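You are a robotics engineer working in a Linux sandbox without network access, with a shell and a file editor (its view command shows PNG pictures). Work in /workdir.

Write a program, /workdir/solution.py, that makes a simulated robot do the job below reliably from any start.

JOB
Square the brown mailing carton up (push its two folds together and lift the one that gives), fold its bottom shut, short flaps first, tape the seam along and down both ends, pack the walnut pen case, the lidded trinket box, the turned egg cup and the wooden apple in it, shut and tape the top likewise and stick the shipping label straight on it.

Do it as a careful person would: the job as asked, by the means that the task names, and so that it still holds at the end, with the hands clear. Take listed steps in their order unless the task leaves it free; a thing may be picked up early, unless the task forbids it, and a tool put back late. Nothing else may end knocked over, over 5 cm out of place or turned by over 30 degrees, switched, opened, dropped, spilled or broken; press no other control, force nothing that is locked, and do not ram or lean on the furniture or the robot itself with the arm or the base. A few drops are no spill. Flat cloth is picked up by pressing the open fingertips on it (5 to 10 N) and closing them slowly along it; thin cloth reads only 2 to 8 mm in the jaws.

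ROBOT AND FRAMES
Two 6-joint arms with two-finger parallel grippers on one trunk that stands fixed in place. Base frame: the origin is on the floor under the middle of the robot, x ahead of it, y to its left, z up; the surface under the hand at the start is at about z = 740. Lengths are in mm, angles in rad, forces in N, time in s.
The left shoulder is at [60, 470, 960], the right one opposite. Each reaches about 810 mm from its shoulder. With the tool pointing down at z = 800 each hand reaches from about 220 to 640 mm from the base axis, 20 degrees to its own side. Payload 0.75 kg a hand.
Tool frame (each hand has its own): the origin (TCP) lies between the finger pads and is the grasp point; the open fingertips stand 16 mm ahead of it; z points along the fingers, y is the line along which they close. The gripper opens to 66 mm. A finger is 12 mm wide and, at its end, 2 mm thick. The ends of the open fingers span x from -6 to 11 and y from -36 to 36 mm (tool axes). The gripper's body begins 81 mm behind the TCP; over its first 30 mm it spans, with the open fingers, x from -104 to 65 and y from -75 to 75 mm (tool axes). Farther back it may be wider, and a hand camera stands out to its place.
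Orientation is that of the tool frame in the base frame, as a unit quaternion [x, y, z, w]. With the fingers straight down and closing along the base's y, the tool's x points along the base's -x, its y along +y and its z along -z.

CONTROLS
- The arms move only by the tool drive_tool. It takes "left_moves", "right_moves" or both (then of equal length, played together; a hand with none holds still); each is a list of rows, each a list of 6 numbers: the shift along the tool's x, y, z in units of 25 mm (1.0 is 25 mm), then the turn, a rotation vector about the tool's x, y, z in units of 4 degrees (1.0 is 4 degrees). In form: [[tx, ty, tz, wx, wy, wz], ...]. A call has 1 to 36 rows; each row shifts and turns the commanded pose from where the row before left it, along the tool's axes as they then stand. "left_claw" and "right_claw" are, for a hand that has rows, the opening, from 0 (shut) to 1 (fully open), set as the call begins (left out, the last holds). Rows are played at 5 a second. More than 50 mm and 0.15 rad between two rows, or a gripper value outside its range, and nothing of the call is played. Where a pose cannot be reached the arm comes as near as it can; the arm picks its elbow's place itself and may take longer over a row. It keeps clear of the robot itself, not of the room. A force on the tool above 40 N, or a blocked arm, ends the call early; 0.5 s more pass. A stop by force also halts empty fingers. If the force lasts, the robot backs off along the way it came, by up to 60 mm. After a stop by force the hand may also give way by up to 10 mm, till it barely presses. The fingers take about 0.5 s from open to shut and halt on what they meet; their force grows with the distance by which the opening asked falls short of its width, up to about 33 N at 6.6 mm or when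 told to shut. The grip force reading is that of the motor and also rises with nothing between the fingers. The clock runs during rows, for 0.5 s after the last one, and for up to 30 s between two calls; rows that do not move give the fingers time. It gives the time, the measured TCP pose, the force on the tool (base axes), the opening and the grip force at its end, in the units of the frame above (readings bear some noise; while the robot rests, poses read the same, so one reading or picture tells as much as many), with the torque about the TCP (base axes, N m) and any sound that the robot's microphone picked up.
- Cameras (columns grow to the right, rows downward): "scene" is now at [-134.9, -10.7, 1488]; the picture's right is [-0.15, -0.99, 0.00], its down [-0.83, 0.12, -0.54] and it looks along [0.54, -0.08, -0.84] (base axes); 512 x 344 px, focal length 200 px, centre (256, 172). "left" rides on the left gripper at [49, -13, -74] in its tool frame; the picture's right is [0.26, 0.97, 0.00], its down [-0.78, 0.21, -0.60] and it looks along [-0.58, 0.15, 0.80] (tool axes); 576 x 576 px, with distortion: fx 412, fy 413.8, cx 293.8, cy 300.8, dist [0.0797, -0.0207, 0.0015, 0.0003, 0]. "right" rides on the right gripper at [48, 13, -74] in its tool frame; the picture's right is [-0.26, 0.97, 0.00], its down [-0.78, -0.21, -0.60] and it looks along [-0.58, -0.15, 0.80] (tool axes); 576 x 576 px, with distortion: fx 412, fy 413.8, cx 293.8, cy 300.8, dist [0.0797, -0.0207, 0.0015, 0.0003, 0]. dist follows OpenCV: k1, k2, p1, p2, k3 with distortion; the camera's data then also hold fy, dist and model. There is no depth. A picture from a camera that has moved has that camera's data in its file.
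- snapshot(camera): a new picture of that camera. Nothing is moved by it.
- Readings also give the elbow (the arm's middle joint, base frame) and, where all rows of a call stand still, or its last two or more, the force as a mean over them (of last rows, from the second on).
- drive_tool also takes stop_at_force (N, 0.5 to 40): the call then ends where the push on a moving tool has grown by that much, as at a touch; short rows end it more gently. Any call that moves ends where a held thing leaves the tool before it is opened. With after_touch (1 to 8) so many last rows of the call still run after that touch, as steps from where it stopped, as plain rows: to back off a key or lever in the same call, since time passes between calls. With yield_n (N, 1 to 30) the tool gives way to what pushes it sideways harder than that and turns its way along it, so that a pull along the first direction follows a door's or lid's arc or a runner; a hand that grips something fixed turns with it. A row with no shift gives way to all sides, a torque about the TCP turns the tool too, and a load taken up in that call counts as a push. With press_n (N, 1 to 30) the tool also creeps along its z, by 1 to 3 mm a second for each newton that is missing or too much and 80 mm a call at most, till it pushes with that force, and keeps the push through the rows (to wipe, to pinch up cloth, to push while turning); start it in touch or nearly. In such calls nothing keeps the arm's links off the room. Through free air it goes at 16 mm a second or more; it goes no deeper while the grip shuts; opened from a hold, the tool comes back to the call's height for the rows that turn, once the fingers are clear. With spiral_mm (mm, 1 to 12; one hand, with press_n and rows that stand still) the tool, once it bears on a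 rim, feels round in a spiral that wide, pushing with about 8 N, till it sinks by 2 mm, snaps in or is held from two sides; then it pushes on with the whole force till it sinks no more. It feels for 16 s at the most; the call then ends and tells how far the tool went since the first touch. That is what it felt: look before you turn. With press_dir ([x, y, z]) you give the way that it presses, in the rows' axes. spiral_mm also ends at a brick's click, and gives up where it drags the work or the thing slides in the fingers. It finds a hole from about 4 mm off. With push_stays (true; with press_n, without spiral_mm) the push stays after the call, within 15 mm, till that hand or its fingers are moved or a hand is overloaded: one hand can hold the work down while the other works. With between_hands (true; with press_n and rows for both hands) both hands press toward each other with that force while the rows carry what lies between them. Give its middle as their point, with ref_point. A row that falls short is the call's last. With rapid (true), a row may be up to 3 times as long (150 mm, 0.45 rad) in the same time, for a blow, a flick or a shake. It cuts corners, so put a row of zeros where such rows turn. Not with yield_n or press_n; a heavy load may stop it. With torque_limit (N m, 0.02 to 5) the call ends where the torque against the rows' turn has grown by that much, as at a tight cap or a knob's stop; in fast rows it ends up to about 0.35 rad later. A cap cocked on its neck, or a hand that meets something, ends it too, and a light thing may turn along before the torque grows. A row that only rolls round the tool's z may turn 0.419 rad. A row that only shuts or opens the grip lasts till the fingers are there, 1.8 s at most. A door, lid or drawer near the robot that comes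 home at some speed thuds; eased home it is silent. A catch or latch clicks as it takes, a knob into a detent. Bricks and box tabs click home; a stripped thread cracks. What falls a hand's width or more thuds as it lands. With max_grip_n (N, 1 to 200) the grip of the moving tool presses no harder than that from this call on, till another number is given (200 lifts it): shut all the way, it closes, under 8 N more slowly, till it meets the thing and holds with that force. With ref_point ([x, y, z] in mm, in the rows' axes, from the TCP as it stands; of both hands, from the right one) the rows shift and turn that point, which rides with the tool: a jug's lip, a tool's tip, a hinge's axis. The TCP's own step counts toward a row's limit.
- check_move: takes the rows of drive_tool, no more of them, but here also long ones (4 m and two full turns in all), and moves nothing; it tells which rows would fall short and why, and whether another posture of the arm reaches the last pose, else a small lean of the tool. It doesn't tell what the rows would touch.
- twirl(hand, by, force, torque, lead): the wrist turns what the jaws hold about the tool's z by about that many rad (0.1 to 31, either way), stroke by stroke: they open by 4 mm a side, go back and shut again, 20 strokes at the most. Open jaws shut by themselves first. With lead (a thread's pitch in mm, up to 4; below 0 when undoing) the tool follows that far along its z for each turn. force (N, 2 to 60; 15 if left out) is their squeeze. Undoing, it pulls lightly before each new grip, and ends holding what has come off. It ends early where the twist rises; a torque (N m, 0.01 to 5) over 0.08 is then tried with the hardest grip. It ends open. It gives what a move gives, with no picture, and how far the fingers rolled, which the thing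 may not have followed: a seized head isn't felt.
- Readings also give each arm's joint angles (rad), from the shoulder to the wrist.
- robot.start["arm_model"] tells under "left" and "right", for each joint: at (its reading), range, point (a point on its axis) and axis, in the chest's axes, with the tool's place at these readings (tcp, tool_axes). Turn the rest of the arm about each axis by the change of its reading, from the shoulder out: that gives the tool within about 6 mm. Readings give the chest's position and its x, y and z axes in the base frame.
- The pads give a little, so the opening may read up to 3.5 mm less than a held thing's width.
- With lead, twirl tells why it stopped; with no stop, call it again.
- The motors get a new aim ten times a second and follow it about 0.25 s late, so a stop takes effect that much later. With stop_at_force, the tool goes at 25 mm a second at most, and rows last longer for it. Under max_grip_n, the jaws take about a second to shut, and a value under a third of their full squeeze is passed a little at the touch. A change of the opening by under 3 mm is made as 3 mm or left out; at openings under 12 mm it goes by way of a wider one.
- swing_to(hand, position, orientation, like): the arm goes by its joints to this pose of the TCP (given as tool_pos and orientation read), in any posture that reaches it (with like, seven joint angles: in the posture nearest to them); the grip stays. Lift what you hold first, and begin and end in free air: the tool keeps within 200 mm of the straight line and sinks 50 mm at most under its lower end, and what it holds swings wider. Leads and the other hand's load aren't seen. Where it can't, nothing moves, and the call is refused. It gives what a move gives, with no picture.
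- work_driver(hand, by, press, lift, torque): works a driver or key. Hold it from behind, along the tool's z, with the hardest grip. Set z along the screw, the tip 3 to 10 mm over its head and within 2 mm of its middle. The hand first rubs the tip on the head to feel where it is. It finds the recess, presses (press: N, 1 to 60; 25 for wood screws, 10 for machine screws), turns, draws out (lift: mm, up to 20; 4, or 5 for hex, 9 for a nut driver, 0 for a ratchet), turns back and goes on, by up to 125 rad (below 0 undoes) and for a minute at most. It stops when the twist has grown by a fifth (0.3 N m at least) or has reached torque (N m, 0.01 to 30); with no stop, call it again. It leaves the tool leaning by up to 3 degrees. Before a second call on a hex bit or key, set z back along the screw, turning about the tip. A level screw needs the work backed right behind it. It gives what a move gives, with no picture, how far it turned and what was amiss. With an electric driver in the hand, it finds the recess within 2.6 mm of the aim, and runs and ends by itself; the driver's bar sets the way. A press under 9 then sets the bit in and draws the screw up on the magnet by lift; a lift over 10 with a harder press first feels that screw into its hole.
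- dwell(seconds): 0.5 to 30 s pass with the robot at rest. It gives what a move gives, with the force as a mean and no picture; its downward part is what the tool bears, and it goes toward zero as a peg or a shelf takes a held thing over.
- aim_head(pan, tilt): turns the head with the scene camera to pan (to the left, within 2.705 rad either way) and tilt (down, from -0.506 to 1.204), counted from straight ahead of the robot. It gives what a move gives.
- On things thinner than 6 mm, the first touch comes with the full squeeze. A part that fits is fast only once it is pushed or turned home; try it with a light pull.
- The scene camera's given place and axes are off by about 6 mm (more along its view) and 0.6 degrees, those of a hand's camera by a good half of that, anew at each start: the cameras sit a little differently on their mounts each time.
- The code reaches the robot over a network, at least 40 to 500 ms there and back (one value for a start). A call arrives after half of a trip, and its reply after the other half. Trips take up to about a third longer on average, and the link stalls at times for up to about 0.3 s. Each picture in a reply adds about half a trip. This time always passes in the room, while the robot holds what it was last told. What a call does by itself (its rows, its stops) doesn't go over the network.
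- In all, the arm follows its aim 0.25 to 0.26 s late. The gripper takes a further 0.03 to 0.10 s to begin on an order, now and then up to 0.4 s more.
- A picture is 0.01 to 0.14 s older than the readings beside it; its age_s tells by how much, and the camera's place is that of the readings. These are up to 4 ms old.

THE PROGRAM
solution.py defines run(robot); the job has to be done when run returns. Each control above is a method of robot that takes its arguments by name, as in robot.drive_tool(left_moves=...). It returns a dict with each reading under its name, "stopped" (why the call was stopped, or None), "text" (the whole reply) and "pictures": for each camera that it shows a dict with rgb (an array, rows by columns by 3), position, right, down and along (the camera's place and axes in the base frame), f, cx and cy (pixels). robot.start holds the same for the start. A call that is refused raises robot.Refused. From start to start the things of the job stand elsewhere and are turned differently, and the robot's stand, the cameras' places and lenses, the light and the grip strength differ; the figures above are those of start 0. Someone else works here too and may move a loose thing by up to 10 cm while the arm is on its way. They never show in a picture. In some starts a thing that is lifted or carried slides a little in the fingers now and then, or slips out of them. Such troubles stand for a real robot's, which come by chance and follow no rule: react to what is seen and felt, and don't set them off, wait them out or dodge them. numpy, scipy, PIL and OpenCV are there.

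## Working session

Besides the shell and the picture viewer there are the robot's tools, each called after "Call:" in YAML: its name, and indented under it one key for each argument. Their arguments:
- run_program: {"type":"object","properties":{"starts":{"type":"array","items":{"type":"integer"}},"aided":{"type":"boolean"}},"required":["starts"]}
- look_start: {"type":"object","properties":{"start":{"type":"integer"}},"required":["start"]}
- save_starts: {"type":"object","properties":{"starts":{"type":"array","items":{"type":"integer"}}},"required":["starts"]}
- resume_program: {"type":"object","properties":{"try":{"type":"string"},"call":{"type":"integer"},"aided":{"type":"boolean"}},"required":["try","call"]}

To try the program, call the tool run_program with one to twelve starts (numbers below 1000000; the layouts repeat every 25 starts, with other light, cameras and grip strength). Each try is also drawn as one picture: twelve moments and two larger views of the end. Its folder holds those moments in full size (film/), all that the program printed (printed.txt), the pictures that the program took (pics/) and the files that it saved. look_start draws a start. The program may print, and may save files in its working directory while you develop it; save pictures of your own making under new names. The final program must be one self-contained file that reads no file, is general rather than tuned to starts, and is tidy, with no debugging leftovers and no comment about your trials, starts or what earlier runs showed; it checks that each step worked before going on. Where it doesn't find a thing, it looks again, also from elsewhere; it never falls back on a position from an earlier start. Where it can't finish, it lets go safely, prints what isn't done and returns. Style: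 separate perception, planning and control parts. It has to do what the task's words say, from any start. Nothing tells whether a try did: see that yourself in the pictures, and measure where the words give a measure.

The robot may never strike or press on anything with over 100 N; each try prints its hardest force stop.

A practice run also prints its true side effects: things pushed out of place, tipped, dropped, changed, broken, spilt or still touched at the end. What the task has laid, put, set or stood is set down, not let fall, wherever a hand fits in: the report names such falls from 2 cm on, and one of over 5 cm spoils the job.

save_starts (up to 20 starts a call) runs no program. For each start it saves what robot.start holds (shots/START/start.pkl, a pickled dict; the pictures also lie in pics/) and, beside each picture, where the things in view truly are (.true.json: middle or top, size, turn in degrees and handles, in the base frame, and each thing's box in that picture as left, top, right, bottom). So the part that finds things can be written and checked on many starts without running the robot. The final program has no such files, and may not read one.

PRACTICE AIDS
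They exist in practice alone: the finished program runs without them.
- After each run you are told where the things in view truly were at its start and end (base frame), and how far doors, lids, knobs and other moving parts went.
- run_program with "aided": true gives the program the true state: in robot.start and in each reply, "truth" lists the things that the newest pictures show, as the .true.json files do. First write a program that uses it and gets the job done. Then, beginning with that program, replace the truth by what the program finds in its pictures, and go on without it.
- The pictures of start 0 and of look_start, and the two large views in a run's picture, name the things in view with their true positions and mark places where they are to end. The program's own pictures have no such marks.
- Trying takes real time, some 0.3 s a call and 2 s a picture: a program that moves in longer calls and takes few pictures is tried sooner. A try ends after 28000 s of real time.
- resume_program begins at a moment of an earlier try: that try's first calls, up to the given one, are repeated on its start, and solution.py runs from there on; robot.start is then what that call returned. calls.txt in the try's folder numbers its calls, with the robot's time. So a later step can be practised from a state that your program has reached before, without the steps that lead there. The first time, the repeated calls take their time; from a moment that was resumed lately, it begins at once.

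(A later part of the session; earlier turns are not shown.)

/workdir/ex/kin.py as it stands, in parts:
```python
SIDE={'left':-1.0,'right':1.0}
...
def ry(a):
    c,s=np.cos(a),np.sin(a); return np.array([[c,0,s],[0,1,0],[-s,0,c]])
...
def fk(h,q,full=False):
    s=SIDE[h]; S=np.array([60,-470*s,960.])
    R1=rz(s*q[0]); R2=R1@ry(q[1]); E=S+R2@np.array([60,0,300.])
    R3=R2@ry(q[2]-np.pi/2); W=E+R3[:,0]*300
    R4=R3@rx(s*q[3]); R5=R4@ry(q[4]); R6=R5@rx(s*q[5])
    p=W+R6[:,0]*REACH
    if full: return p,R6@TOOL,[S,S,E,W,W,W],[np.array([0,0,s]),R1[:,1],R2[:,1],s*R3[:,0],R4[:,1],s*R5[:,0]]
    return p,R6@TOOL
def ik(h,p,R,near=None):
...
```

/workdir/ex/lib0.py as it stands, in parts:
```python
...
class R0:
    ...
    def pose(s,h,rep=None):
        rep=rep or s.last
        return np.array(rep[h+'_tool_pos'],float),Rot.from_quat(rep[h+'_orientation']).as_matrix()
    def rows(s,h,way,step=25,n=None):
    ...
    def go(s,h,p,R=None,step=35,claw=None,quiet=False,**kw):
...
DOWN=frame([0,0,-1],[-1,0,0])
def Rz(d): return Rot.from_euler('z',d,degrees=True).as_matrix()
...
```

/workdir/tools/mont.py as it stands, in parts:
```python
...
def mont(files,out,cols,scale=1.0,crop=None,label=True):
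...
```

```bash
cd /workdir; cat > ex/vis.py <<'E'
class Cam:
    def __init__(s,pic,p=None,C=None):
        s.pic=pic
        s.p=np.array(pic['position'],float) if p is None else p
        if C is None:
            U,_,V=np.linalg.svd(np.column_stack([pic['right'],pic['down'],pic['along']])); C=U@V
        s.C=C; s.f=np.array([pic['f'],pic.get('fy',pic['f'])]); s.c=np.array([pic['cx'],pic['cy']])-0.5
        s.d=np.array(pic.get('dist',np.zeros(5)),float)
    def moved(s,x): return Cam(s.pic,s.p+x[:3],Rot.from_rotvec(x[3:6]).as_matrix()@s.C)
    def proj(s,P):
        X=(np.asarray(P,float)-s.p)@s.C; z=np.maximum(X[...,2],1.0); x=np.clip(X[...,0]/z,-1.6,1.6); y=np.clip(X[...,1]/z,-1.6,1.6)
        k1,k2,p1,p2,_=s.d; r=x*x+y*y; rr=np.minimum(r,2.0); g=1+k1*rr+k2*rr*rr
        return np.stack([x*g+2*p1*x*y+p2*(r+2*x*x),y*g+p1*(r+2*y*y)+2*p2*x*y],-1)*s.f+s.c
    def ray(s,uv):
        uv=np.asarray(uv,float); K=np.array([[s.f[0],0,s.c[0]],[0,s.f[1],s.c[1]],[0,0,1]])
        n=cv2.undistortPoints(uv.reshape(-1,1,2),K,s.d).reshape(uv.shape)
        return np.concatenate([n,np.ones(n.shape[:-1]+(1,))],-1)@s.C.T
    def hit(s,uv,z):
        r=s.ray(uv); return s.p+r*((z-s.p[2])/r[...,2])[...,None]
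SG=np.array([[a,b,c] for a in(-1,1) for b in(-1,1) for c in(-1,1)],float)
ED=[(i,j) for i in range(8) for j in range(i+1,8) if bin(i^j).count('1')==1]
def box(c,R,size): return np.asarray(c)+(SG*np.asarray(size)/2)@R.T
def flat_boxes(g=None):
    g=g or {}
    t=g.get('t',3.4); L=g.get('L',70); H=g.get('H',101); gl=g.get('gl',2.5); gs=g.get('gs',2.5); hl=g.get('hl',50.5); hs=g.get('hs',47)
    a=np.radians(2); z0=t/2; z1=z0+140*np.sin(a); up=g.get('up',4.3); e=g.get('e',0)
    B=[]
    for (u0,za,u1,zb,lng) in [(-105,z0,105,z0,1),(105,z0,245,z1,0),(35,z1+up,245,z1+up,1),(-105,z0+up,35,z1+up,0)]:
        c=np.array([(u0+u1)/2,0,(za+zb)/2]); R=ry(-np.arctan2(zb-za,u1-u0)); w=u1-u0
        B.append(box(c,R,[w+e,H,t]))
        for s in(-1,1): B.append(box(c+[0,s*((hl if lng else hs)+L/2),0],R,[w-2*(gl if lng else gs),L,t]))
    return np.array(B)
def outline(cam,B,step=10):
    """samples (box,i,j,t) on the silhouette, with outward normals"""
    H,W=cam.pic['rgb'].shape[:2]; m=np.zeros((H,W),np.uint8); S=[]
    for k,b in enumerate(B):
        P=np.concatenate([b[i]+(b[j]-b[i])*np.linspace(0,1,6)[:,None] for i,j in ED])
        cv2.fillConvexPoly(m,cv2.convexHull(np.round(cam.proj(P)*8).astype(np.int32)),1,shift=3)
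        c=b.mean(0); ax=np.array([b[4]-b[0],b[2]-b[0],b[1]-b[0]])
        for i,j in ED:
            n=int(np.linalg.norm(b[j]-b[i])/step)
            if n<1: continue
            o=[a for a in range(3) if SG[i,a]==SG[j,a]]
            f=[(SG[i,a]*ax[a])@(cam.p-b[i])>0 for a in o]
            if f[0]!=f[1]: S+=[(k,i,j,(t+.5)/n) for t in range(n)]
    S=np.array(S); k,i,j=S[:,:3].astype(int).T; t=S[:,3:]
    P=B[k,i]*(1-t)+B[k,j]*t; uv=cam.proj(P); d=cam.proj(P+(B[k,j]-B[k,i])*.01)-uv; d/=np.linalg.norm(d,axis=1)[:,None]+1e-9
    n=np.stack([d[:,1],-d[:,0]],1); n*=np.sign(((uv-cam.proj(B[k].mean(1)))*n).sum(1))[:,None]
    ok=(uv[:,0]>4)&(uv[:,0]<W-5)&(uv[:,1]>4)&(uv[:,1]<H-5)
    for r in (1.6,4,8):
        o=np.round(uv+n*r).astype(int); ok&=m[np.clip(o[:,1],0,H-1),np.clip(o[:,0],0,W-1)]==0
    return (k[ok],i[ok],j[ok],t[ok]),uv[ok],n[ok]
def pts(B,S):
    k,i,j,t=S; return B[k,i]*(1-t)+B[k,j]*t
def chroma(rgb):
    f=cv2.GaussianBlur(rgb.astype(np.float32),(0,0),0.7)
    return (f[...,0]-f[...,2])/(f.sum(2)+20)
def search(F,uv,n,r,lo=-0.04,hi=0.06):
    s=np.arange(-r-4,r+4.01,0.5); X=(uv[:,None]+s[None,:,None]*n[:,None]).astype(np.float32)
    V=cv2.remap(F,X[...,0],X[...,1],cv2.INTER_LINEAR,borderMode=cv2.BORDER_REPLICATE)
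    g=V[:,6:-10]-V[:,10:-6]; ins=V[:,:-16]; out=V[:,16:]
    sc=np.where((ins>hi)&(out<lo),g,0); b=sc.argmax(1); a=np.arange(len(b)); ok=(sc[a,b]>0.03)&(b>0)&(b<g.shape[1]-1); b=np.clip(b,1,g.shape[1]-2)
    y0,y1,y2=g[a,b-1],g[a,b],g[a,b+1]; off=np.clip(0.5*(y0-y2)/np.minimum(y0-2*y1+y2,-1e-6),-1,1)
    return uv+n*(s[8:-8][b]+off*.5)[:,None],ok
from scipy.optimize import least_squares
def track(cam,B):
    F=chroma(cam.pic['rgb'])
    for r,dof in((60,3),(40,3),(25,6),(12,6),(6,6),(3,6),(3,6)):
        S,uv,n=outline(cam,B,6); m,ok=search(F,uv,n,r); P=pts(B,S)[ok]; m=m[ok]; n=n[ok]
        if len(P)<20: return None
        mv=lambda x:cam.moved(np.r_[np.zeros(6-dof),x])
        f=lambda x:np.r_[((mv(x).proj(P)-m)*n).sum(1),x[:dof-3]*0.02]
        o=least_squares(f,np.zeros(dof),loss='soft_l1' if r>20 else 'cauchy',f_scale=r/6,x_scale=[1,1,1,.003,.003,.003][6-dof:]); cam=mv(o.x)
    return cam,tuple(a[ok] for a in S),m,n,np.median(np.abs(o.fun))
E
cat > tmp/a.py <<'E'
for f in ('lib0','kin','vis'): exec(open(f'ex/{f}.py').read())
import sys; sys.path.append('tools'); from mont import mont
ims=[]; res={}
for run in ('19','2','44'):
    D=pickle.load(open(f'runs/005_start{run}/cal.pkl','rb')); T={t['name']:t for t in D['truth']}
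    t=T['brown mailing carton']; R=Rz(t['yaw']); c=np.array(t['centre']); c[2]=740
    B=flat_boxes()@R.T+c; res[run]=dict(c=c,R=R,views=[])
    for v in D['views'][1:]:
        cam=Cam(v['pic']); o=track(cam,B)
        if o is None: print('fail'); continue
        c2=o[0]; dR=c2.C@cam.C.T; p,Rt=v['pose']; tcp=c2.p+dR@(p-cam.p)
        if run=='19': print(v['h'][0],np.round(v['q'],2).tolist(),'n',len(o[2]),'%.2f'%o[4],'dcam',c2.p-cam.p,'dtcp',tcp-p,'rot',np.degrees(Rot.from_matrix(dR).as_rotvec()),'tool',Rt.T@np.degrees(Rot.from_matrix(dR).as_rotvec()))
        v['fit']=(c2.p,c2.C,o[1],o[2],o[3],o[4]); im=v['pic']['rgb'][...,::-1].copy()
        for u in outline(cam,B)[1]: cv2.circle(im,tuple(np.round(u).astype(int)),1,(0,0,255),-1)
        for u in outline(c2,B)[1]: cv2.circle(im,tuple(np.round(u).astype(int)),1,(0,255,0),-1)
        ims.append(im); v['pic']=dict(v['pic'],rgb=None); res[run]['views'].append(v)
pickle.dump(res,open('tmp/fits.pkl','wb'))
mont([ims[k] for k in (0,5,10,25,30,35)],'tmp/m.png',3,0.8)
E
time python3 tmp/a.py
```

```text
l [0.72, 0.34, 1.67, 1.3, 0.83, 0.62] n 157 0.17 dcam [ -3.2  -5.7 -11.4] dtcp [ -4.8  -3.5 -13.2] rot [ 2.   0.6 -1.1] tool [-2.3 -0.5 -0.1]
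l [0.44, 0.65, 1.27, 1.12, 1.54, 0.18] n 165 0.25 dcam [ -8.3  -2.3 -13.9] dtcp [ -8.8   0.7 -16.6] rot [ 2.6  0.1 -0.4] tool [-2.3 -0.3 -1.1]
l [0.57, 0.8, 0.89, 1.02, 1.6, 0.6] n 141 0.34 dcam [ -3.7  -4.4 -13.7] dtcp [ -3.9  -0.4 -16.1] rot [ 2.9  0.1 -0.1] tool [-2.4 -0.7 -1.6]
l [0.97, 0.29, 1.31, -0.07, 1.62, -0.31] n 181 0.27 dcam [ 4.5 -0.5 -9.2] dtcp [ 7.8  1.7 -9. ] rot [ 1.2 -1.9  1.1] tool [-2.1  0.6 -1.2]
l [1.42, 0.87, 0.75, -1.05, 1.93, -0.73] n 143 0.17 dcam [ 2.2 -8.6  3. ] dtcp [ 4.9 -8.1  5.8] rot [-0.  -2.5  0.5] tool [-1.3  1.6 -1.5]
l [0.56, 0.23, 1.93, 1.08, 1.1, -0.33] n 168 0.23 dcam [-0.8 -0.8 -7. ] dtcp [ -2.7   1.3 -10. ] rot [ 2.4  1.  -0.8] tool [-1.9  1.6 -0.9]
l [0.52, 0.54, 0.83, 0.71, 2.06, 0.14] n 213 0.34 dcam [  0.5  -1.7 -14.7] dtcp [  1.8   1.9 -16.8] rot [ 2.7 -0.4  1. ] tool [-1.9  0.2 -2.1]
l [0.66, 0.35, 1.33, 0.74, 0.52, 2.37] n 188 0.35 dcam [-20.9 -17.5  -7.4] dtcp [-18.8 -14.3  -9. ] rot [ 2.4 -1.8 -0.4] tool [ 1.1 -1.1  2.7]
l [0.6, 0.78, 0.83, 0.88, 0.8, 2.29] n 133 0.21 dcam [-16.8 -13.4  -5.4] dtcp [-15.3  -9.9  -7.8] rot [ 2.6 -1.2 -0.1] tool [ 1.3 -1.9  1.7]
l [0.85, 0.57, 1.14, 0.44, 1.44, 0.21] n 159 0.27 dcam [ 3.8 -0.3 -7.3] dtcp [ 4.9  3.3 -8.7] rot [ 2.5 -0.5  0.6] tool [-2.2  0.6 -1.2]
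l [1.38, 1.03, 0.58, -1.08, 1.04, -2.57] n 147 0.16 dcam [ -0.9 -10.1  -4. ] dtcp [ 0.6 -8.8 -2.8] rot [ 0.3 -1.3  0.9] tool [ 1.6 -0.1  0.3]
l [0.49, -0.06, 1.91, 1.33, 1.2, 0.61] n 215 0.26 dcam [ -1.5  -5.7 -13.6] dtcp [ -3.5  -3.2 -16.2] rot [ 2.3  0.9 -0.9] tool [-2.4 -0.7 -1. ]
l [0.81, 0.31, 1.59, 0.56, 1.1, 0.11] n 143 0.26 dcam [ 2.1  1.5 -8. ] dtcp [ 2.4  4.2 -9.6] rot [ 2.2 -0.3 -0. ] tool [-2.1  0.7 -0.4]
l [0.92, 0.64, 0.8, 0.37, 1.68, 0.59] n 148 0.19 dcam [ 4.6 -1.6 -7.6] dtcp [ 6.1  2.5 -8.2] rot [ 2.4 -0.7  1.2] tool [-2.2 -0.2 -1.7]
l [0.68, 0.39, 1.28, 1.02, 1.12, 1.23] n 211 0.21 dcam [  4.   -7.8 -11.4] dtcp [  2.1  -3.9 -13.3] rot [ 2.7  1.3 -0.2] tool [-2.1 -1.6 -1.4]
l [0.76, 0.43, 1.05, 0.58, 1.68, 0.49] n 204 0.27 dcam [ 6.6 -0.8 -9.4] dtcp [  7.2   3.2 -10.9] rot [ 2.6 -0.   1. ] tool [-2.1  0.1 -1.8]
l [1.14, 0.21, 1.7, -1.34, 0.51, -1.67] n 193 0.20 dcam [  6.7 -10.7  -0.6] dtcp [  6.3 -10.5  -0.9] rot [ 0.2  0.3 -0.1] tool [-0.1 -0.3  0. ]
l [0.94, 0.3, 1.56, 0.77, 0.67, 1.15] n 175 0.18 dcam [-1.9 -7.7 -9.4] dtcp [ -2.   -4.6 -10.6] rot [ 2.3  0.1 -0.1] tool [-1.9 -1.3  0. ]
l [1.15, 0.45, 1.42, 0.3, 0.58, 1.52] n 164 0.13 dcam [-2.9 -6.7 -9.6] dtcp [-1.9 -3.9 -9.7] rot [ 1.9 -0.7  0.3] tool [-1.3 -1.6  0.4]
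l [0.74, 0.19, 1.55, 0.99, 0.63, 1.54] n 246 0.29 dcam [ 5.2 -7.6 -9.9] dtcp [  2.9  -5.3 -11.6] rot [ 1.8  1.5 -0.4] tool [-1.6 -1.6 -0.7]
l [0.62, 0.24, 1.73, 1.0, 1.19, 0.11] n 170 0.24 dcam [-0.2 -3.5 -9.3] dtcp [ -1.3  -0.5 -12.1] rot [ 2.6  0.6 -0.5] tool [-2.5  0.6 -1. ]
l [0.67, 0.68, 0.96, -0.13, 1.02, -1.94] n 153 0.21 dcam [-10.3  -8.7   2.7] dtcp [-6.4 -6.2  1. ] rot [ 1.9 -2.4  0.8] tool [0.6 3.1 0.6]
r [0.1, -0.55, 2.38, 1.47, 0.56, 1.77] n 229 0.20 dcam [10.1  6.8 -4.4] dtcp [ 8.7  7.7 -4.3] rot [-0.2 -0.6  1.9] tool [ 1.8 -0.1 -1. ]
r [0.44, 0.24, 1.21, 0.46, 2.04, 0.04] n 162 0.16 dcam [11.4 -5.  -9.4] dtcp [ 8.2 -2.6 -8.7] rot [1.5 1.  3.1] tool [-0.7  1.5 -3.2]
r [0.98, -0.19, 1.93, -0.88, 1.2, -1.1] n 244 0.21 dcam [18.2  0.2 -4.5] dtcp [14.7 -0.8 -6.8] rot [-1.5  2.2  1.3] tool [-1.2 -1.4 -2.4]
r [0.45, 0.05, 2.07, 1.45, 0.87, 0.64] n 124 0.15 dcam [ 1.7  1.2 -7.7] dtcp [ 1.6  2.8 -6.8] rot [ 0.7 -1.1  1.9] tool [ 0.7  1.4 -1.7]
r [0.98, 0.04, 1.63, -0.78, 1.48, -1.12] n 243 0.26 dcam [21.   1.  -4.4] dtcp [16.2 -0.  -6.6] rot [-1.4  3.1  1.6] tool [-1.6 -1.3 -3.1]
r [0.34, -0.14, 1.95, 1.19, 0.9, 1.37] n 228 0.16 dcam [ 8.2  2.4 -5.7] dtcp [ 6.4  3.5 -5.3] rot [0.4 0.  2.3] tool [ 2.   0.9 -0.8]
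r [-0.07, 0.74, 1.36, 1.5, 1.51, 1.31] n 181 0.20 dcam [-5.8  0.1 -3.5] dtcp [-4.6  1.5 -1.9] rot [ 1.9 -2.4  0.7] tool [ 1.   1.9 -2.2]
r [0.44, 0.04, 1.92, -0.17, 0.48, -2.15] n 166 0.27 dcam [ 8.7  4.9 -8.2] dtcp [ 6.1  4.6 -8.8] rot [-0.4  1.   1.6] tool [-0.  -1.5 -1.3]
r [0.7, -0.34, 1.83, -0.46, 1.46, -1.23] n 221 0.24 dcam [17.7 -0.2 -7.7] dtcp [13.4  0.5 -8.9] rot [-0.4  2.1  2.4] tool [-1.1 -1.3 -2.7]
r [1.37, 0.69, 1.52, -1.52, 1.29, -1.76] n 139 0.22 dcam [12.  -4.5 -7.3] dtcp [10.7 -7.2 -7.4] rot [-2.4  1.1 -0.3] tool [ 0.3 -1.3 -2.3]
r [0.52, 0.05, 1.82, 0.46, 1.4, -0.04] n 148 0.15 dcam [11.1 -7.4 -6.2] dtcp [ 8.1 -4.7 -5.9] rot [1.1 0.8 2.8] tool [-1.   1.5 -2.5]
r [1.47, 0.76, 1.12, -1.27, 1.24, -2.5] n 161 0.18 dcam [10.5 -6.  -9.4] dtcp [ 9.1 -8.2 -9.5] rot [-2.5  1.5  0.3] tool [ 1.4 -1.3 -2.2]
r [0.61, 0.06, 1.88, 0.58, 1.18, 0.42] n 149 0.10 dcam [ 8.3 -9.2 -5.3] dtcp [ 5.8 -6.6 -5.4] rot [0.9 0.8 2.8] tool [-0.2  2.1 -2.2]
r [1.26, 0.52, 1.4, -1.16, 0.98, -2.47] n 189 0.27 dcam [ 10.4  -3.7 -11.4] dtcp [  8.9  -6.2 -11.5] rot [-2.4  1.5  0.5] tool [ 1.2 -1.6 -2.1]
r [1.15, 0.52, 1.24, -0.5, 1.8, -0.09] n 165 0.13 dcam [16.2 -6.3  1.7] dtcp [12.5 -6.5 -0.8] rot [-1.3  3.   1.7] tool [-1.2  1.  -3.4]
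r [0.38, 0.51, 1.18, 0.9, 1.46, 1.11] n 125 0.23 dcam [-16.3  10.3  -0.7] dtcp [-14.2   9.1  -1. ] rot [-0.7 -2.   1.8] tool [ 0.9 -1.1 -2.4]
r [1.4, 0.78, 1.35, -1.47, 1.37, -1.91] n 164 0.20 dcam [11.9 -5.3 -8.1] dtcp [10.5 -7.8 -8.1] rot [-2.4  1.3 -0.3] tool [ 0.5 -1.3 -2.4]
r [0.9, 0.35, 1.46, 0.13, 1.37, 0.75] n 127 0.09 dcam [ 13.5 -10.8   5.4] dtcp [ 9.3 -9.4  3.4] rot [-0.3  3.1  2.6] tool [ 0.3  3.3 -2.4]
r [0.38, 0.59, 0.89, 0.03, 1.91, -1.09] n 191 0.27 dcam [ 10.   -2.3 -12.6] dtcp [  6.3  -0.  -11.1] rot [1.8 1.2 2.6] tool [-1.1 -1.  -3. ]
r [0.54, 0.31, 1.32, 0.7, 1.41, 1.01] n 168 0.19 dcam [10.3 -4.3 -4.7] dtcp [ 7.2 -2.9 -4.8] rot [0.5 1.4 2.8] tool [ 1.5  2.4 -1.4]
r [0.49, -0.11, 2.08, 1.34, 0.59, 1.21] n 165 0.17 dcam [ 9.4  3.  -4.5] dtcp [ 7.4  3.9 -4.6] rot [0.  0.4 2.2] tool [ 2.1  0.6 -0.7]
r [0.11, 0.26, 2.08, 1.24, 1.4, -0.25] n 116 0.13 dcam [ 9.6 -3.9 -8.5] dtcp [ 8.8 -1.2 -5.9] rot [ 1.9 -1.2  1.8] tool [-0.9  1.7 -2.1]
real	0m13.061s
user	0m12.569s
sys	0m0.526s
```

View /workdir/tmp/m.png

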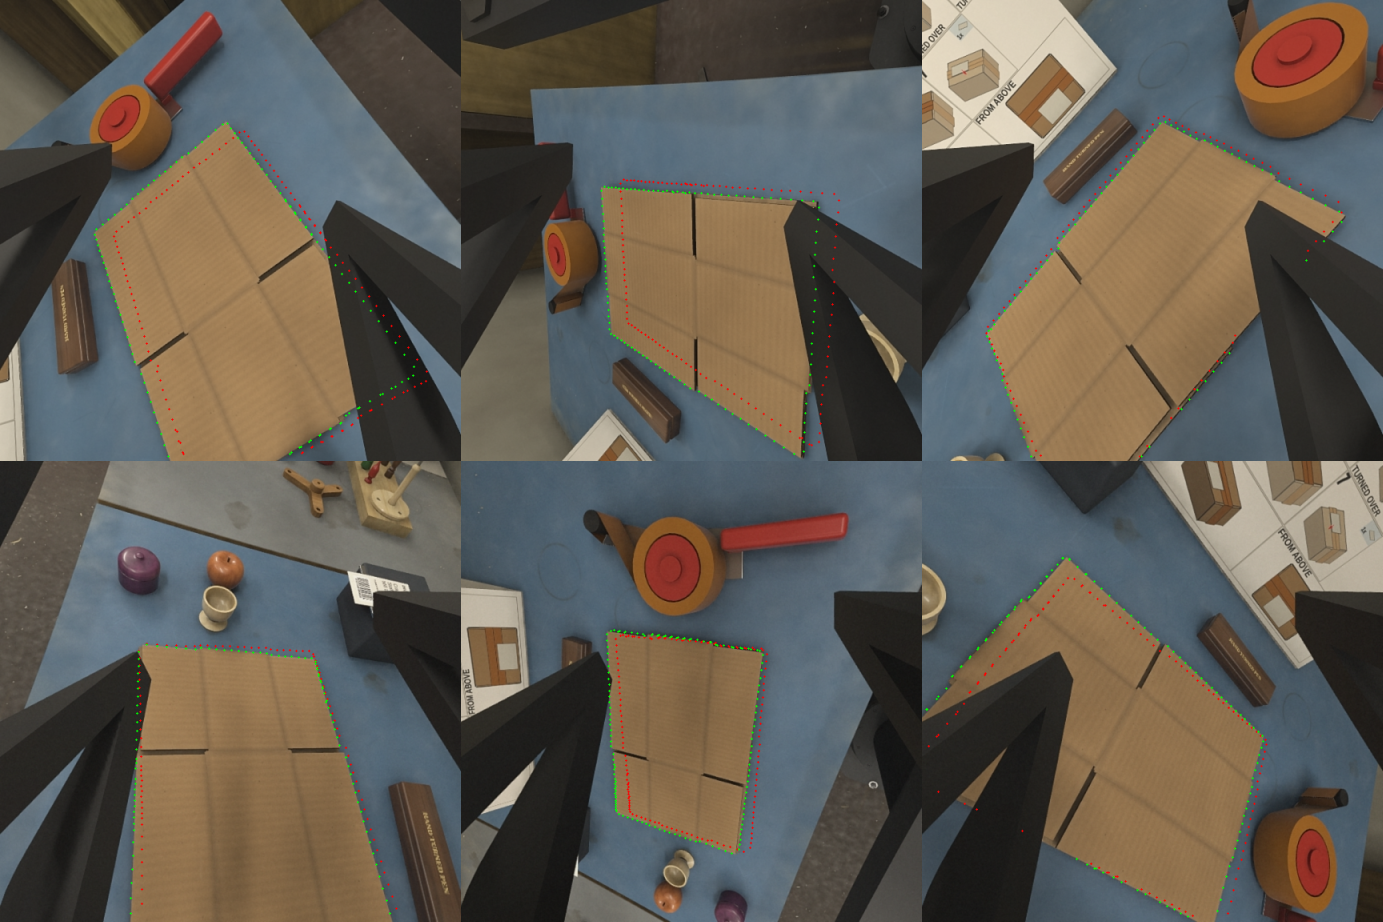

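```bash
cd /workdir; cat >> ex/kin.py <<'E'
def gravity(h,q,load=None):
    p,R,O,Z=fk(h,q,True); S,E,W=O[0],O[2],O[3]
    parts=[(1,0.79,S+(E-S)*0.72),(2,0.32,E+(W-E)*.35),(3,0.41,E+(W-E)*.84),(4,0.12,W+R[:,2]*45),(5,0.70,p+R@[8,0,-95.])]
    if load is not None: parts.append((5,load[0],p+R@load[1]))
    t=np.zeros(6)
    for k,m,c in parts:
        for j in range(k+1):
            r=(c-O[j])/1000; t[j]+=m*9.81*(-r[1]*Z[j][0]+r[0]*Z[j][1])
    return t
CAMP={'left':np.array([48.6,-13,-74.2]),'right':np.array([48.6,13,-74.2])}
CAMR={'left':Rot.from_rotvec(np.radians([-31.17,-23.98,72.42])).as_matrix(),'right':Rot.from_rotvec(np.radians([-25.65,-33.32,100.8])).as_matrix()}
E
cat > tmp/b.py <<'E'
for f in ('lib0','kin','vis'): exec(open(f'ex/{f}.py').read())
import sys
np.set_printoptions(precision=2)
res=pickle.load(open('tmp/fits.pkl','rb'))
runs=list(res)
for r in runs:
    for v in res[r]['views']:
        v['qi']=ik(v['h'],*v['pose'],near=v['q']); v['tau']=gravity(v['h'],v['qi']); v['cam']=Cam(v['pic']); v['sg']=np.sign(v['qc']-v['q0'])
        p,C,S,m,n,e=v['fit']; k=slice(None,None,3); v['S']=tuple(a[k] for a in S); v['m']=m[k]; v['n']=n[k]
    res[r]['views']=[v for v in res[r]['views'] if v['fit'][5]<0.5]
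GK=['L','gl','gs','hl','hs','up','e']; G0=np.array([70,2.5,2.5,50.5,47,4.3,0])
def resid(r,x,g):
    D=res[r]; B=flat_boxes(dict(zip(GK,G0+g)))@(D['R']@Rz(x[-1])).T+D['c']+[x[-3],x[-2],0]; out=[]
    for v in D['views']:
        y=x[:30] if v['h']=='left' else x[30:60]
        dq=y[:6]+y[12:18]*v['tau']+y[18:24]*np.tanh(v['tau']/T0)+y[24:30]*v['sg']
        p,R=fk(v['h'],v['qi']+np.radians(dq)); cam=v['cam']; cam.p=p+R@(CAMP[v['h']]+y[6:9]); cam.C=R@Rot.from_rotvec(np.radians(y[9:12])).as_matrix()@CAMR[v['h']]
        out.append(((cam.proj(pts(B,v['S']))-v['m'])*v['n']).sum(1))
    return out
T0=0.05
def solve(sig,gs):
    sg=np.r_[sig,sig,.3,.3,.3]
    def f(z): return np.r_[np.concatenate([np.concatenate(resid(r,z[63*i:63*i+63]*sg,z[189:]*gs)) for i,r in enumerate(runs)]),z*0.5]
    z=np.zeros(196)
    for it in range(5):
        J=np.zeros((len(f(z)),196)); r0=f(z); o=0
        for i,r in enumerate(runs):
            x=z[63*i:63*i+63]; b=np.concatenate(resid(r,x*sg,z[189:]*gs))
            for k in range(63):
                if sg[k]==0: continue
                d=x.copy(); d[k]+=1e-3; J[o:o+len(b),63*i+k]=(np.concatenate(resid(r,d*sg,z[189:]*gs))-b)/1e-3
            for k in range(7):
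                d=z[189:].copy(); d[k]+=1e-3; J[o:o+len(b),189+k]=(np.concatenate(resid(r,x*sg,d*gs))-b)/1e-3
            o+=len(b)
        J[o:]=np.eye(196)*.5; w=1/(1+(r0/(5 if it<2 else 1))**2)**.5; w[o:]=1
        z-=np.linalg.lstsq(J*w[:,None],r0*w,rcond=None)[0]
    print('median',np.median(np.abs(f(z)[:o])),'geom',G0+z[189:]*gs)
    for i,r in enumerate(runs):
        x=z[63*i:63*i+63]*sg
        for y in (x[:30],x[30:60]): print(r,'off',y[:6],'cam',y[6:12],'flex',y[13:18],'play',y[19:24],'dir',y[24:])
        print('   ',x[60:],np.array([np.sqrt(np.mean(np.minimum(a**2,25))) for a in resid(r,x,z[189:]*gs)]).round(1).tolist())
if __name__=='__main__':
    solve(np.r_[[2]*6,[2]*3,[.3]*3,[1]*6,[.5]*6,[.3]*6],np.ones(7)*2)
E
time python3 tmp/b.py
```

```text
median 0.3447081436968875 geom [71.47  2.67  2.67 50.39 46.78  3.13  2.02]
19 off [ 0.75  0.43  0.41 -2.36  0.35  0.99] cam [-0.18  3.65  3.72 -0.36 -0.22 -0.09] flex [-0.01 -0.12  0.11  0.02 -0.63] play [ 0.02  0.02 -0.06  0.    0.03] dir [-0.    0.    0.01  0.05  0.02  0.  ]
19 off [-0.45 -0.07  0.06  1.04  0.88 -2.47] cam [-3.83 -6.62  5.51  0.32  0.08  0.05] flex [-0.01  0.04  0.15  0.16  1.12] play [-0.01  0.    0.   -0.06 -0.04] dir [ 0.01  0.01  0.02  0.08  0.02 -0.02]
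    [-1.19  0.19 -0.68] [0.3, 0.7, 0.5, 0.6, 0.6, 0.4, 0.5, 1.2, 0.6, 0.4, 0.7, 0.4, 0.6, 0.8, 0.4, 0.5, 0.3, 0.4, 0.6, 0.5, 0.5, 0.7, 0.4, 0.3, 0.4, 0.5, 0.5, 0.4, 0.9, 0.5, 0.5, 0.4, 0.4, 0.4, 0.3, 0.4, 0.2, 0.4, 0.3, 0.4, 0.5, 0.5, 0.6, 0.6]
2 off [-0.48  0.22 -0.03  0.64  0.13 -7.51] cam [ 5.1  -2.28 -2.86 -0.27  0.07  0.19] flex [-0.    0.01 -0.08  0.23  0.33] play [ 0.01 -0.    0.09 -0.03 -0.06] dir [-0.01 -0.03  0.    0.1  -0.01  0.02]
2 off [-1.41  0.08 -0.27  4.25  0.35 -1.05] cam [-0.53 -1.83  0.81  0.11 -0.15  0.01] flex [ 0.   -0.02 -0.11 -0.02  0.05] play [ 0.01 -0.02  0.05  0.04  0.23] dir [-0.01 -0.04  0.01  0.06  0.02  0.02]
    [ 1.91  1.8  -0.34] [0.6, 0.8, 0.5, 1.4, 0.6, 0.7, 0.5, 0.7, 0.5, 0.9, 0.4, 0.5, 0.8, 0.5, 0.6, 0.5, 0.6, 0.8, 0.3, 0.4, 0.7, 0.5, 1.0, 0.7, 0.5, 0.5, 1.5, 0.9, 0.5, 0.4, 1.1, 0.4, 0.6, 0.4, 0.6, 0.4, 1.1, 0.6, 0.7, 0.5, 0.6, 0.5, 0.9, 1.0]
44 off [ 0.72  0.54 -0.09 -2.4   0.47  1.06] cam [-5.18  0.79  2.68 -0.44 -0.11 -0.01] flex [-0.01 -0.03 -0.05 -0.02 -0.67] play [ 0.03 -0.01 -0.05  0.   -0.08] dir [ 0.01 -0.    0.03  0.06  0.05 -0.  ]
44 off [-0.39  0.07  0.03  1.04  0.95 -2.56] cam [-0.58  1.24 -5.7   0.   -0.22 -0.08] flex [-0.02  0.01 -0.02  0.17 -0.16] play [ 0.    0.    0.08 -0.02  0.13] dir [0.02 0.01 0.02 0.09 0.02 0.03]
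    [-1.4   0.71 -0.56] [0.3, 0.6, 0.5, 0.6, 0.8, 0.5, 0.6, 0.8, 0.9, 0.5, 1.0, 0.4, 0.8, 0.9, 0.4, 0.4, 0.3, 0.7, 1.1, 1.1, 0.5, 0.9, 0.6, 0.3, 0.3, 0.4, 0.4, 0.6, 0.8, 0.4, 0.3, 0.3, 0.5, 0.4, 0.2, 0.4, 0.5, 0.4, 0.4, 0.5, 0.5, 0.4, 1.2, 1.0]
real	0m5.796s
user	0m6.491s
sys	0m0.091s
```

```bash
cd /workdir; cat > tmp/c.py <<'E'
exec(open('tmp/b.py').read().split("if __name__")[0])
solve(np.r_[[3]*6,[4]*3,[.3]*3,[0]*6,[0]*6,[0]*6],np.ones(7)*2)
np.set_printoptions(precision=4)
for r in runs:
  for h in SIDE:
    V=[v for v in res[r]['views'] if v['h']==h]; s=''
    for j in range(6):
        W=[v for v in V if abs(v['qc'][j]-v['q0'][j])>0.08]
        X=np.array([[1,v['sg'][j],v['tau'][j]] for v in W]); y=np.degrees([v['qi'][j]-v['qc'][j] for v in W])
        X=X[:,1:]; c=np.linalg.lstsq(X+1e-9,y,rcond=1e-3)[0]; s+=' | %.2f %.2f (%.2f)'%(*c,np.std(y-X@c))
    print(r,h,s)
V=[v for v in res['19']['views'] if v['h']=='right']
np.set_printoptions(precision=2)
for v in V[:14]: print(v['qc']-v['q0'],np.degrees(v['qi']-v['qc']),v['tau'][1:5])
E
python3 tmp/c.py | cut -c1-200 | sed 's/flex.*//'
```

```text
median 0.42363911575664503 geom [71.81  2.37  2.36 50.25 46.67  3.15  2.59]
19 off [ 0.76  0.3   0.05 -2.4   0.35  1.16] cam [ 0.32  3.51  2.7  -0.31 -0.13 -0.03] 
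19 off [-0.37 -0.08  0.18  1.02  0.87 -2.32] cam [-2.88 -5.63  4.93  0.36  0.02 -0.  ] 
    [-1.68  0.46 -0.65] [0.4, 0.6, 0.7, 0.7, 0.4, 0.6, 0.4, 1.7, 0.8, 0.4, 0.6, 0.4, 0.9, 0.9, 0.5, 0.3, 0.3, 0.5, 0.8, 0.5, 0.6, 0.6, 0.3, 0.5, 0.6, 0.5, 0.5, 0.4, 0.8, 0.4, 0.5, 0.5, 0.4, 0.3, 0.3, 
2 off [-0.43  0.17  0.06  0.62  0.19 -7.4 ] cam [ 5.39 -2.96 -3.4  -0.15 -0.    0.08] 
2 off [-1.35 -0.01 -0.3   4.25  0.34 -1.16] cam [-0.67 -1.94 -0.3   0.14 -0.03 -0.  ] 
    [ 0.85  1.89 -0.17] [0.7, 0.7, 0.4, 0.6, 1.1, 1.1, 0.6, 0.8, 0.6, 1.2, 0.8, 0.8, 0.7, 1.1, 0.6, 0.5, 1.2, 0.6, 0.6, 0.6, 0.6, 0.6, 0.7, 0.7, 0.7, 0.8, 1.7, 0.7, 1.2, 0.6, 1.0, 1.3, 0.7, 0.7, 0.9, 
44 off [ 0.77  0.37 -0.07 -2.38  0.46  1.21] cam [-4.86  0.69  2.58 -0.41 -0.05 -0.01] 
44 off [-0.34 -0.06  0.19  1.02  0.91 -2.51] cam [ 0.09  2.51 -6.88  0.06 -0.2  -0.04] 
    [-2.42  0.43 -0.52] [0.5, 0.6, 0.5, 0.9, 0.7, 0.8, 0.6, 0.7, 0.8, 0.8, 0.8, 0.5, 1.4, 1.1, 0.5, 0.4, 0.5, 0.9, 1.5, 1.1, 0.6, 1.1, 0.9, 0.6, 0.3, 0.4, 0.5, 0.6, 0.7, 0.4, 0.3, 0.3, 0.6, 0.4, 0.4, 
19 left  | -0.06 -0.00 (0.13) | -0.71 0.06 (0.24) | -0.43 0.01 (0.45) | -0.15 0.44 (0.33) | -0.29 0.43 (0.27) | -0.20 -7.88 (0.27)
19 right  | -0.13 -0.00 (0.20) | -0.55 0.03 (0.34) | -0.39 0.02 (0.44) | -0.29 -0.50 (0.36) | -0.37 -0.04 (0.18) | -0.31 0.41 (0.38)
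2 left  | -0.05 0.00 (0.16) | -0.73 0.08 (0.26) | -0.31 -0.09 (0.39) | -0.40 0.37 (0.38) | -0.10 1.02 (0.27) | 0.08 -0.57 (0.39)
2 right  | -0.12 -0.00 (0.22) | -0.66 0.05 (0.30) | -0.47 0.01 (0.29) | -0.38 -0.26 (0.19) | -0.32 -0.44 (0.22) | -0.15 2.59 (0.30)
44 left  | -0.07 -0.00 (0.16) | -0.71 0.05 (0.34) | -0.42 0.04 (0.48) | -0.12 0.54 (0.39) | -0.15 0.90 (0.26) | -0.18 2.96 (0.41)
44 right  | -0.05 -0.00 (0.20) | -0.54 0.03 (0.24) | -0.39 0.03 (0.24) | -0.33 -0.34 (0.45) | -0.40 -0.39 (0.23) | -0.27 -3.72 (0.41)
[ 0.11 -0.56  0.89  1.45 -1.05  1.79] [-0.38  0.47  0.07  1.37  0.39 -1.23] [ 2.04  4.27 -0.39 -0.04]
[ 0.34  0.82 -1.18 -0.99  1.49 -1.75] [-0.41 -0.71  0.74  0.45 -0.57  0.27] [ 6.11  3.4  -0.3  -0.28]
[ 0.54 -0.45  0.74 -1.34 -0.86 -1.15] [ 0.03  0.43 -0.34  0.22  0.4   0.52] [3.93 3.88 0.59 0.03]
[-0.53  0.25  0.14  2.33 -0.33  1.76] [ 0.19 -0.23 -0.24  0.22  0.13 -0.64] [ 5.12  3.57 -0.53 -0.28]
[ 0.53 -0.02 -0.46 -2.23  0.62 -1.77] [-0.25  0.63  0.53  0.45 -0.28  0.11] [ 5.23  3.73  0.57 -0.04]
[-0.63 -0.18  0.33  1.97 -0.6   2.5 ] [-0.45  0.4  -0.04  0.28  0.87 -0.74] [ 4.41  4.07 -0.57  0.02]
[-0.43  0.9  -0.62  0.31  0.63 -0.06] [ 0.36 -0.99  1.59  0.14 -0.26 -0.49] [ 8.38  3.27 -0.67 -0.39]
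[ 0.53 -0.72  0.59 -1.68 -1.04 -3.48] [-0.25  0.65 -0.33  0.63  0.58  0.01] [5.47 4.   0.09 0.51]
[ 0.26 -0.37 -0.11 -0.29  0.99  0.94] [-0.43 -0.03  0.45  0.33 -0.31 -0.56] [2.96 3.86 0.39 0.12]
[ 0.67  1.03 -0.29 -1.06 -0.18 -0.53] [-0.11 -0.06 -0.67  0.47  0.36 -0.68] [ 8.14  3.22  0.6  -0.43]
[-0.85 -0.65  0.3   2.    0.11  1.7 ] [ 0.09  0.75 -0.28 -0.12 -0.25 -0.27] [ 5.02  3.45 -0.33 -0.16]
[ 0.95  0.73 -0.71 -1.73 -0.16 -2.46] [-0.07 -0.14  0.23 -0.11  0.35  0.23] [ 9.    3.79  0.66 -0.14]
[-0.85 -0.72  0.76  1.85 -0.05  2.93] [ 0.03  0.75  0.04 -0.01 -0.11 -0.62] [ 5.14  3.51 -0.39 -0.07]
[ 0.65  0.48 -0.49 -1.74 -0.21 -2.92] [-0.1  -0.4   0.76 -0.17  0.24  0.78] [ 8.07  3.89  0.54 -0.04]
```

```bash
cd /workdir; cat >> ex/kin.py <<'E'
def jac(h,q):
    p,R,O,Z=fk(h,q,True)
    return np.array([np.r_[np.cross(z,p-o)/1000,z] for o,z in zip(O,Z)]).T
E
cat > tmp/c.py <<'E'
exec(open('tmp/b.py').read().split("if __name__")[0])
np.set_printoptions(precision=2)
for h in SIDE:
  V=[v for r in runs for v in res[r]['views'] if v['h']==h]
  tau=np.array([jac(h,v['qi']).T@np.r_[v['F'],v['T']] for v in V]); dq=np.array([v['qi']-v['qc'] for v in V]); g=np.array([v['tau'] for v in V])
  for j in range(6):
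    X=np.c_[tau[:,j],g[:,j],np.ones(len(V))]; c=np.linalg.lstsq(X,np.degrees(dq[:,j]),rcond=1e-4)[0]
    print(h,j,'deg/Nm',c,'K',57.3/c[0],'res',np.std(np.degrees(dq[:,j])-X@c).round(3),'tau std',tau[:,j].std().round(2))
E
python3 tmp/c.py
```

```text
left 0 deg/Nm [ 0.01  0.   -0.03] K 4090.7061324102287 res 0.168 tau std 0.71
left 1 deg/Nm [ 0.45 -0.13  1.26] K 125.9810449015251 res 0.705 tau std 0.42
left 2 deg/Nm [ 0.36 -0.06  0.18] K 157.98143710826727 res 0.499 tau std 1.04
left 3 deg/Nm [ 0.04  0.55 -0.11] K 1373.1652925531996 res 0.452 tau std 0.15
left 4 deg/Nm [-0.07  0.84  0.06] K -838.291230753842 res 0.343 tau std 0.85
left 5 deg/Nm [-0.41 -0.15  0.03] K -139.3375057568332 res 0.413 tau std 0.03
right 0 deg/Nm [ 0.1   0.   -0.05] K 560.3116730423109 res 0.235 tau std 0.48
right 1 deg/Nm [ 0.64 -0.05  0.43] K 89.68812898290041 res 0.549 tau std 0.36
right 2 deg/Nm [ 0.47  0.09 -0.3 ] K 122.326888544525 res 0.378 tau std 0.78
right 3 deg/Nm [0.21 0.04 0.17] K 273.6435871940571 res 0.428 tau std 0.19
right 4 deg/Nm [-0.16  0.25  0.18] K -356.0422613131966 res 0.354 tau std 0.59
right 5 deg/Nm [ 2.82 -4.64 -0.15] K 20.34674727438525 res 0.423 tau std 0.03
```

```bash
cd /workdir; cat > ex/e3.py <<'E'
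def jstep(A,h,q,n=1,wait=0,**kw):
    q0=A.q[h]; rows,end=A.rows(h,[fk(h,q0+(q-q0)*k/n) for k in range(1,n+1)],n=1)
    A.last=A.r.drive_tool(**{h+'_moves':rows+[[0.]*6]*wait},**kw); A.cmd[h]=end; A.q[h]=q
    if A.last['stopped']: print('STOP',A.last['stopped'])
    return ik(h,*A.pose(h),near=q)
def run(robot):
    np.set_printoptions(precision=2)
    A=R0(robot); A.q={h:ik(h,*A.cmd[h]) for h in SIDE}; h='right'; L=[]
    for q0 in (np.array([0.4,0.4,1.4,0.3,1.2,0.3]),np.array([0.4,-0.1,2.2,-0.8,0.8,0.3])):
        jstep(A,h,q0,20)
        for d in list(np.arange(0,3,.5))+list(np.arange(3,-3,-.5))+list(np.arange(-3,1,.5)):
            q=jstep(A,h,q0+np.radians(d)); L.append(('loop',d,np.degrees(q-q0),A.last[h+'_force']))
        for n in (1,2,4,10):
            for d in (4,-4):
                q=jstep(A,h,q0+np.radians(d),n); a=np.degrees(q-A.q[h]); q=jstep(A,h,A.q[h],1,3); L.append(('fast',(n,d),a,np.degrees(q-A.q[h])))
    A.go(h,[500,-380,950],DOWN,claw=0); A.go(h,[580,-390,800],DOWN)
    for z in list(range(770,725,-4)):
        A.go(h,[580,-390,z],DOWN,quiet=True); L.append(('press',z,A.pose(h)[0],np.r_[A.last[h+'_force'],A.last[h+'_ft_torque']],np.degrees(ik(h,*A.cmd[h])-ik(h,*A.pose(h)))))
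        if A.last['stopped']: break
    for y in list(range(-390,-360,5))+list(range(-360,-420,-5)):
        A.go(h,[580,y,z],DOWN,quiet=True); L.append(('side',y,A.pose(h)[0],np.r_[A.last[h+'_force'],A.last[h+'_ft_torque']],np.degrees(ik(h,*A.cmd[h])-ik(h,*A.pose(h)))))
    A.go(h,[580,y,800],DOWN,quiet=True)
    pickle.dump(L,open('L.pkl','wb'))
E
cat ex/lib0.py ex/kin.py ex/e3.py > solution.py
```

```text
(no output)
```

Call:
run_program:
  starts: [4]

```text
start 4: the program crashed; ended at 31 s after 28 calls; force stops 0; side effects: none; picture: runs/006_start4/film.png
truly, at the start (base frame, mm): brown mailing carton middle [405.0, -150.0, 742.0], turned -90.0 degrees; walnut pen case middle [667.0, -227.0, 753.0], turned -71.0 degrees; brown mailing carton inside top [360.0, -150.0, 813.0], turned -90.0 degrees; lidded trinket box middle [514.0, 12.0, 761.0], turned -66.0 degrees; turned egg cup middle [420.0, 12.0, 761.0], turned 89.0 degrees; wooden apple middle [360.0, 170.0, 760.0], turned -154.0 degrees; shipping label middle [598.0, 80.0, 815.0], turned -90.0 degrees; brown mailing carton front bottom flap middle [319.0, -150.0, 742.0], turned to 0.0 degrees (shut 90.0, open 0.0); brown mailing carton back bottom flap middle [319.0, -290.0, 751.0], turned to 0.0 degrees (shut 90.0, open 0.0); brown mailing carton back wall middle [405.0, -290.0, 751.0], turned to 178.0 degrees (shut 90.0, open 0.0); brown mailing carton left bottom flap middle [323.0, -115.0, 748.0], turned to 0.0 degrees (shut 90.0, open 0.0); brown mailing carton left wall middle [405.0, -115.0, 748.0], turned to 2.0 degrees (shut 90.0, open 0.0); brown mailing carton front top flap middle [491.0, -150.0, 742.0], turned to 0.0 degrees (shut 90.0, open 0.0); brown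 mailing carton back top flap middle [491.0, -290.0, 751.0], turned to 0.0 degrees (shut 90.0, open 0.0); brown mailing carton left top flap middle [487.0, -115.0, 748.0], turned to 0.0 degrees (shut 90.0, open 0.0); red tape gun middle [434.0, -526.0, 769.0], turned 10.0 degrees
truly, at the end (base frame, mm): brown mailing carton middle [405.0, -150.0, 742.0], turned -90.0 degrees; walnut pen case middle [667.0, -227.0, 753.0], turned -71.0 degrees; brown mailing carton inside top [360.0, -150.0, 813.0], turned -90.0 degrees; lidded trinket box middle [514.0, 12.0, 761.0], turned -66.0 degrees; turned egg cup middle [420.0, 12.0, 761.0], turned 89.0 degrees; wooden apple middle [360.0, 170.0, 760.0], turned -154.0 degrees; shipping label middle [598.0, 80.0, 815.0], turned -90.0 degrees; brown mailing carton back top flap middle [491.0, -290.0, 751.0], turned to 0.0 degrees (shut 90.0, open 0.0); brown mailing carton front top flap middle [491.0, -150.0, 742.0], turned to 0.0 degrees (shut 90.0, open 0.0); brown mailing carton left top flap middle [487.0, -115.0, 748.0], turned to 0.0 degrees (shut 90.0, open 0.0); brown mailing carton back wall middle [405.0, -290.0, 751.0], turned to 178.0 degrees (shut 90.0, open 0.0); brown mailing carton left wall middle [405.0, -115.0, 748.0], turned to 2.0 degrees (shut 90.0, open 0.0); brown mailing carton back bottom flap middle [319.0, -290.0, 751.0], turned to 0.0 degrees (shut 90.0, open 0.0); brown mailing carton front bottom flap middle [319.0, -150.0, 742.0], turned to 0.0 degrees (shut 90.0, open 0.0); brown mailing carton left bottom flap middle [323.0, -115.0, 748.0], turned to 0.0 degrees (shut 90.0, open 0.0); leaflet middle [819.0, -220.0, 873.0], turned -90.0 degrees
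truly, parts that move: brown mailing carton front bottom flap turns from 90 (shut) to 0 (open) degrees: 0 at the start, 0 to 0 on the way, 0 at the end; brown mailing carton back bottom flap turns from 90 (shut) to 0 (open) degrees: 0 at the start, 0 to 0 on the way, 0 at the end; brown mailing carton back wall turns from 90 (shut) to 0 (open) degrees: 178 at the start, 178 to 178 on the way, 178 at the end; brown mailing carton left bottom flap turns from 90 (shut) to 0 (open) degrees: 0 at the start, 0 to 0 on the way, 0 at the end; brown mailing carton left wall turns from 90 (shut) to 0 (open) degrees: 2 at the start, 2 to 2 on the way, 2 at the end; brown mailing carton front top flap turns from 90 (shut) to 0 (open) degrees: 0 at the start, 0 to 0 on the way, 0 at the end; brown mailing carton back top flap turns from 90 (shut) to 0 (open) degrees: 0 at the start, 0 to 0 on the way, 0 at the end; brown mailing carton left top flap turns from 90 (shut) to 0 (open) degrees: 0 at the start, 0 to 0 on the way, 0 at the end
Traceback (most recent call last):
  File "solution.py", line 115, in run
    q=jstep(A,h,q0+np.radians(d),n); a=np.degrees(q-A.q[h]); q=jstep(A,h,A.q[h],1,3); L.append(('fast',(n,d),a,np.degrees(q-A.q[h])))
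  File "solution.py", line 103, in jstep
    A.last=A.r.drive_tool(**{h+'_moves':rows+[[0.]*6]*wait},**kw); A.cmd[h]=end; A.q[h]=q
           ~~~~~~~~~~~~~~^^^^^^^^^^^^^^^^^^^^^^^^^^^^^^^^^^^^^^^^
Refused: row 1 steps farther than a row can; nothing moved
```

```bash
cd /workdir; python3 -c "
import pickle,glob,numpy as np
np.set_printoptions(precision=2,suppress=True,linewidth=200)
L=pickle.load(open(sorted(glob.glob('runs/*/L.pkl'))[-1],'rb'))
for i,l in enumerate(L):
    if l[0]=='loop':
        if i<26: print(l[1],l[2]-l[1],l[3])
    else: print(*l)
"
```

```text
Traceback (most recent call last):
  File "<string>", line 4, in <module>
    L=pickle.load(open(sorted(glob.glob('runs/*/L.pkl'))[-1],'rb'))
                       ~~~~~~~~~~~~~~~~~~~~~~~~~~~~~~~~~^^^^
IndexError: list index out of range
```

```bash
cd /workdir; sed -i 's/for n in (1,2,4,10):/for n in (3,6,12):/' ex/e3.py; cat ex/lib0.py ex/kin.py ex/e3.py > solution.py
```

```text
(no output)
```

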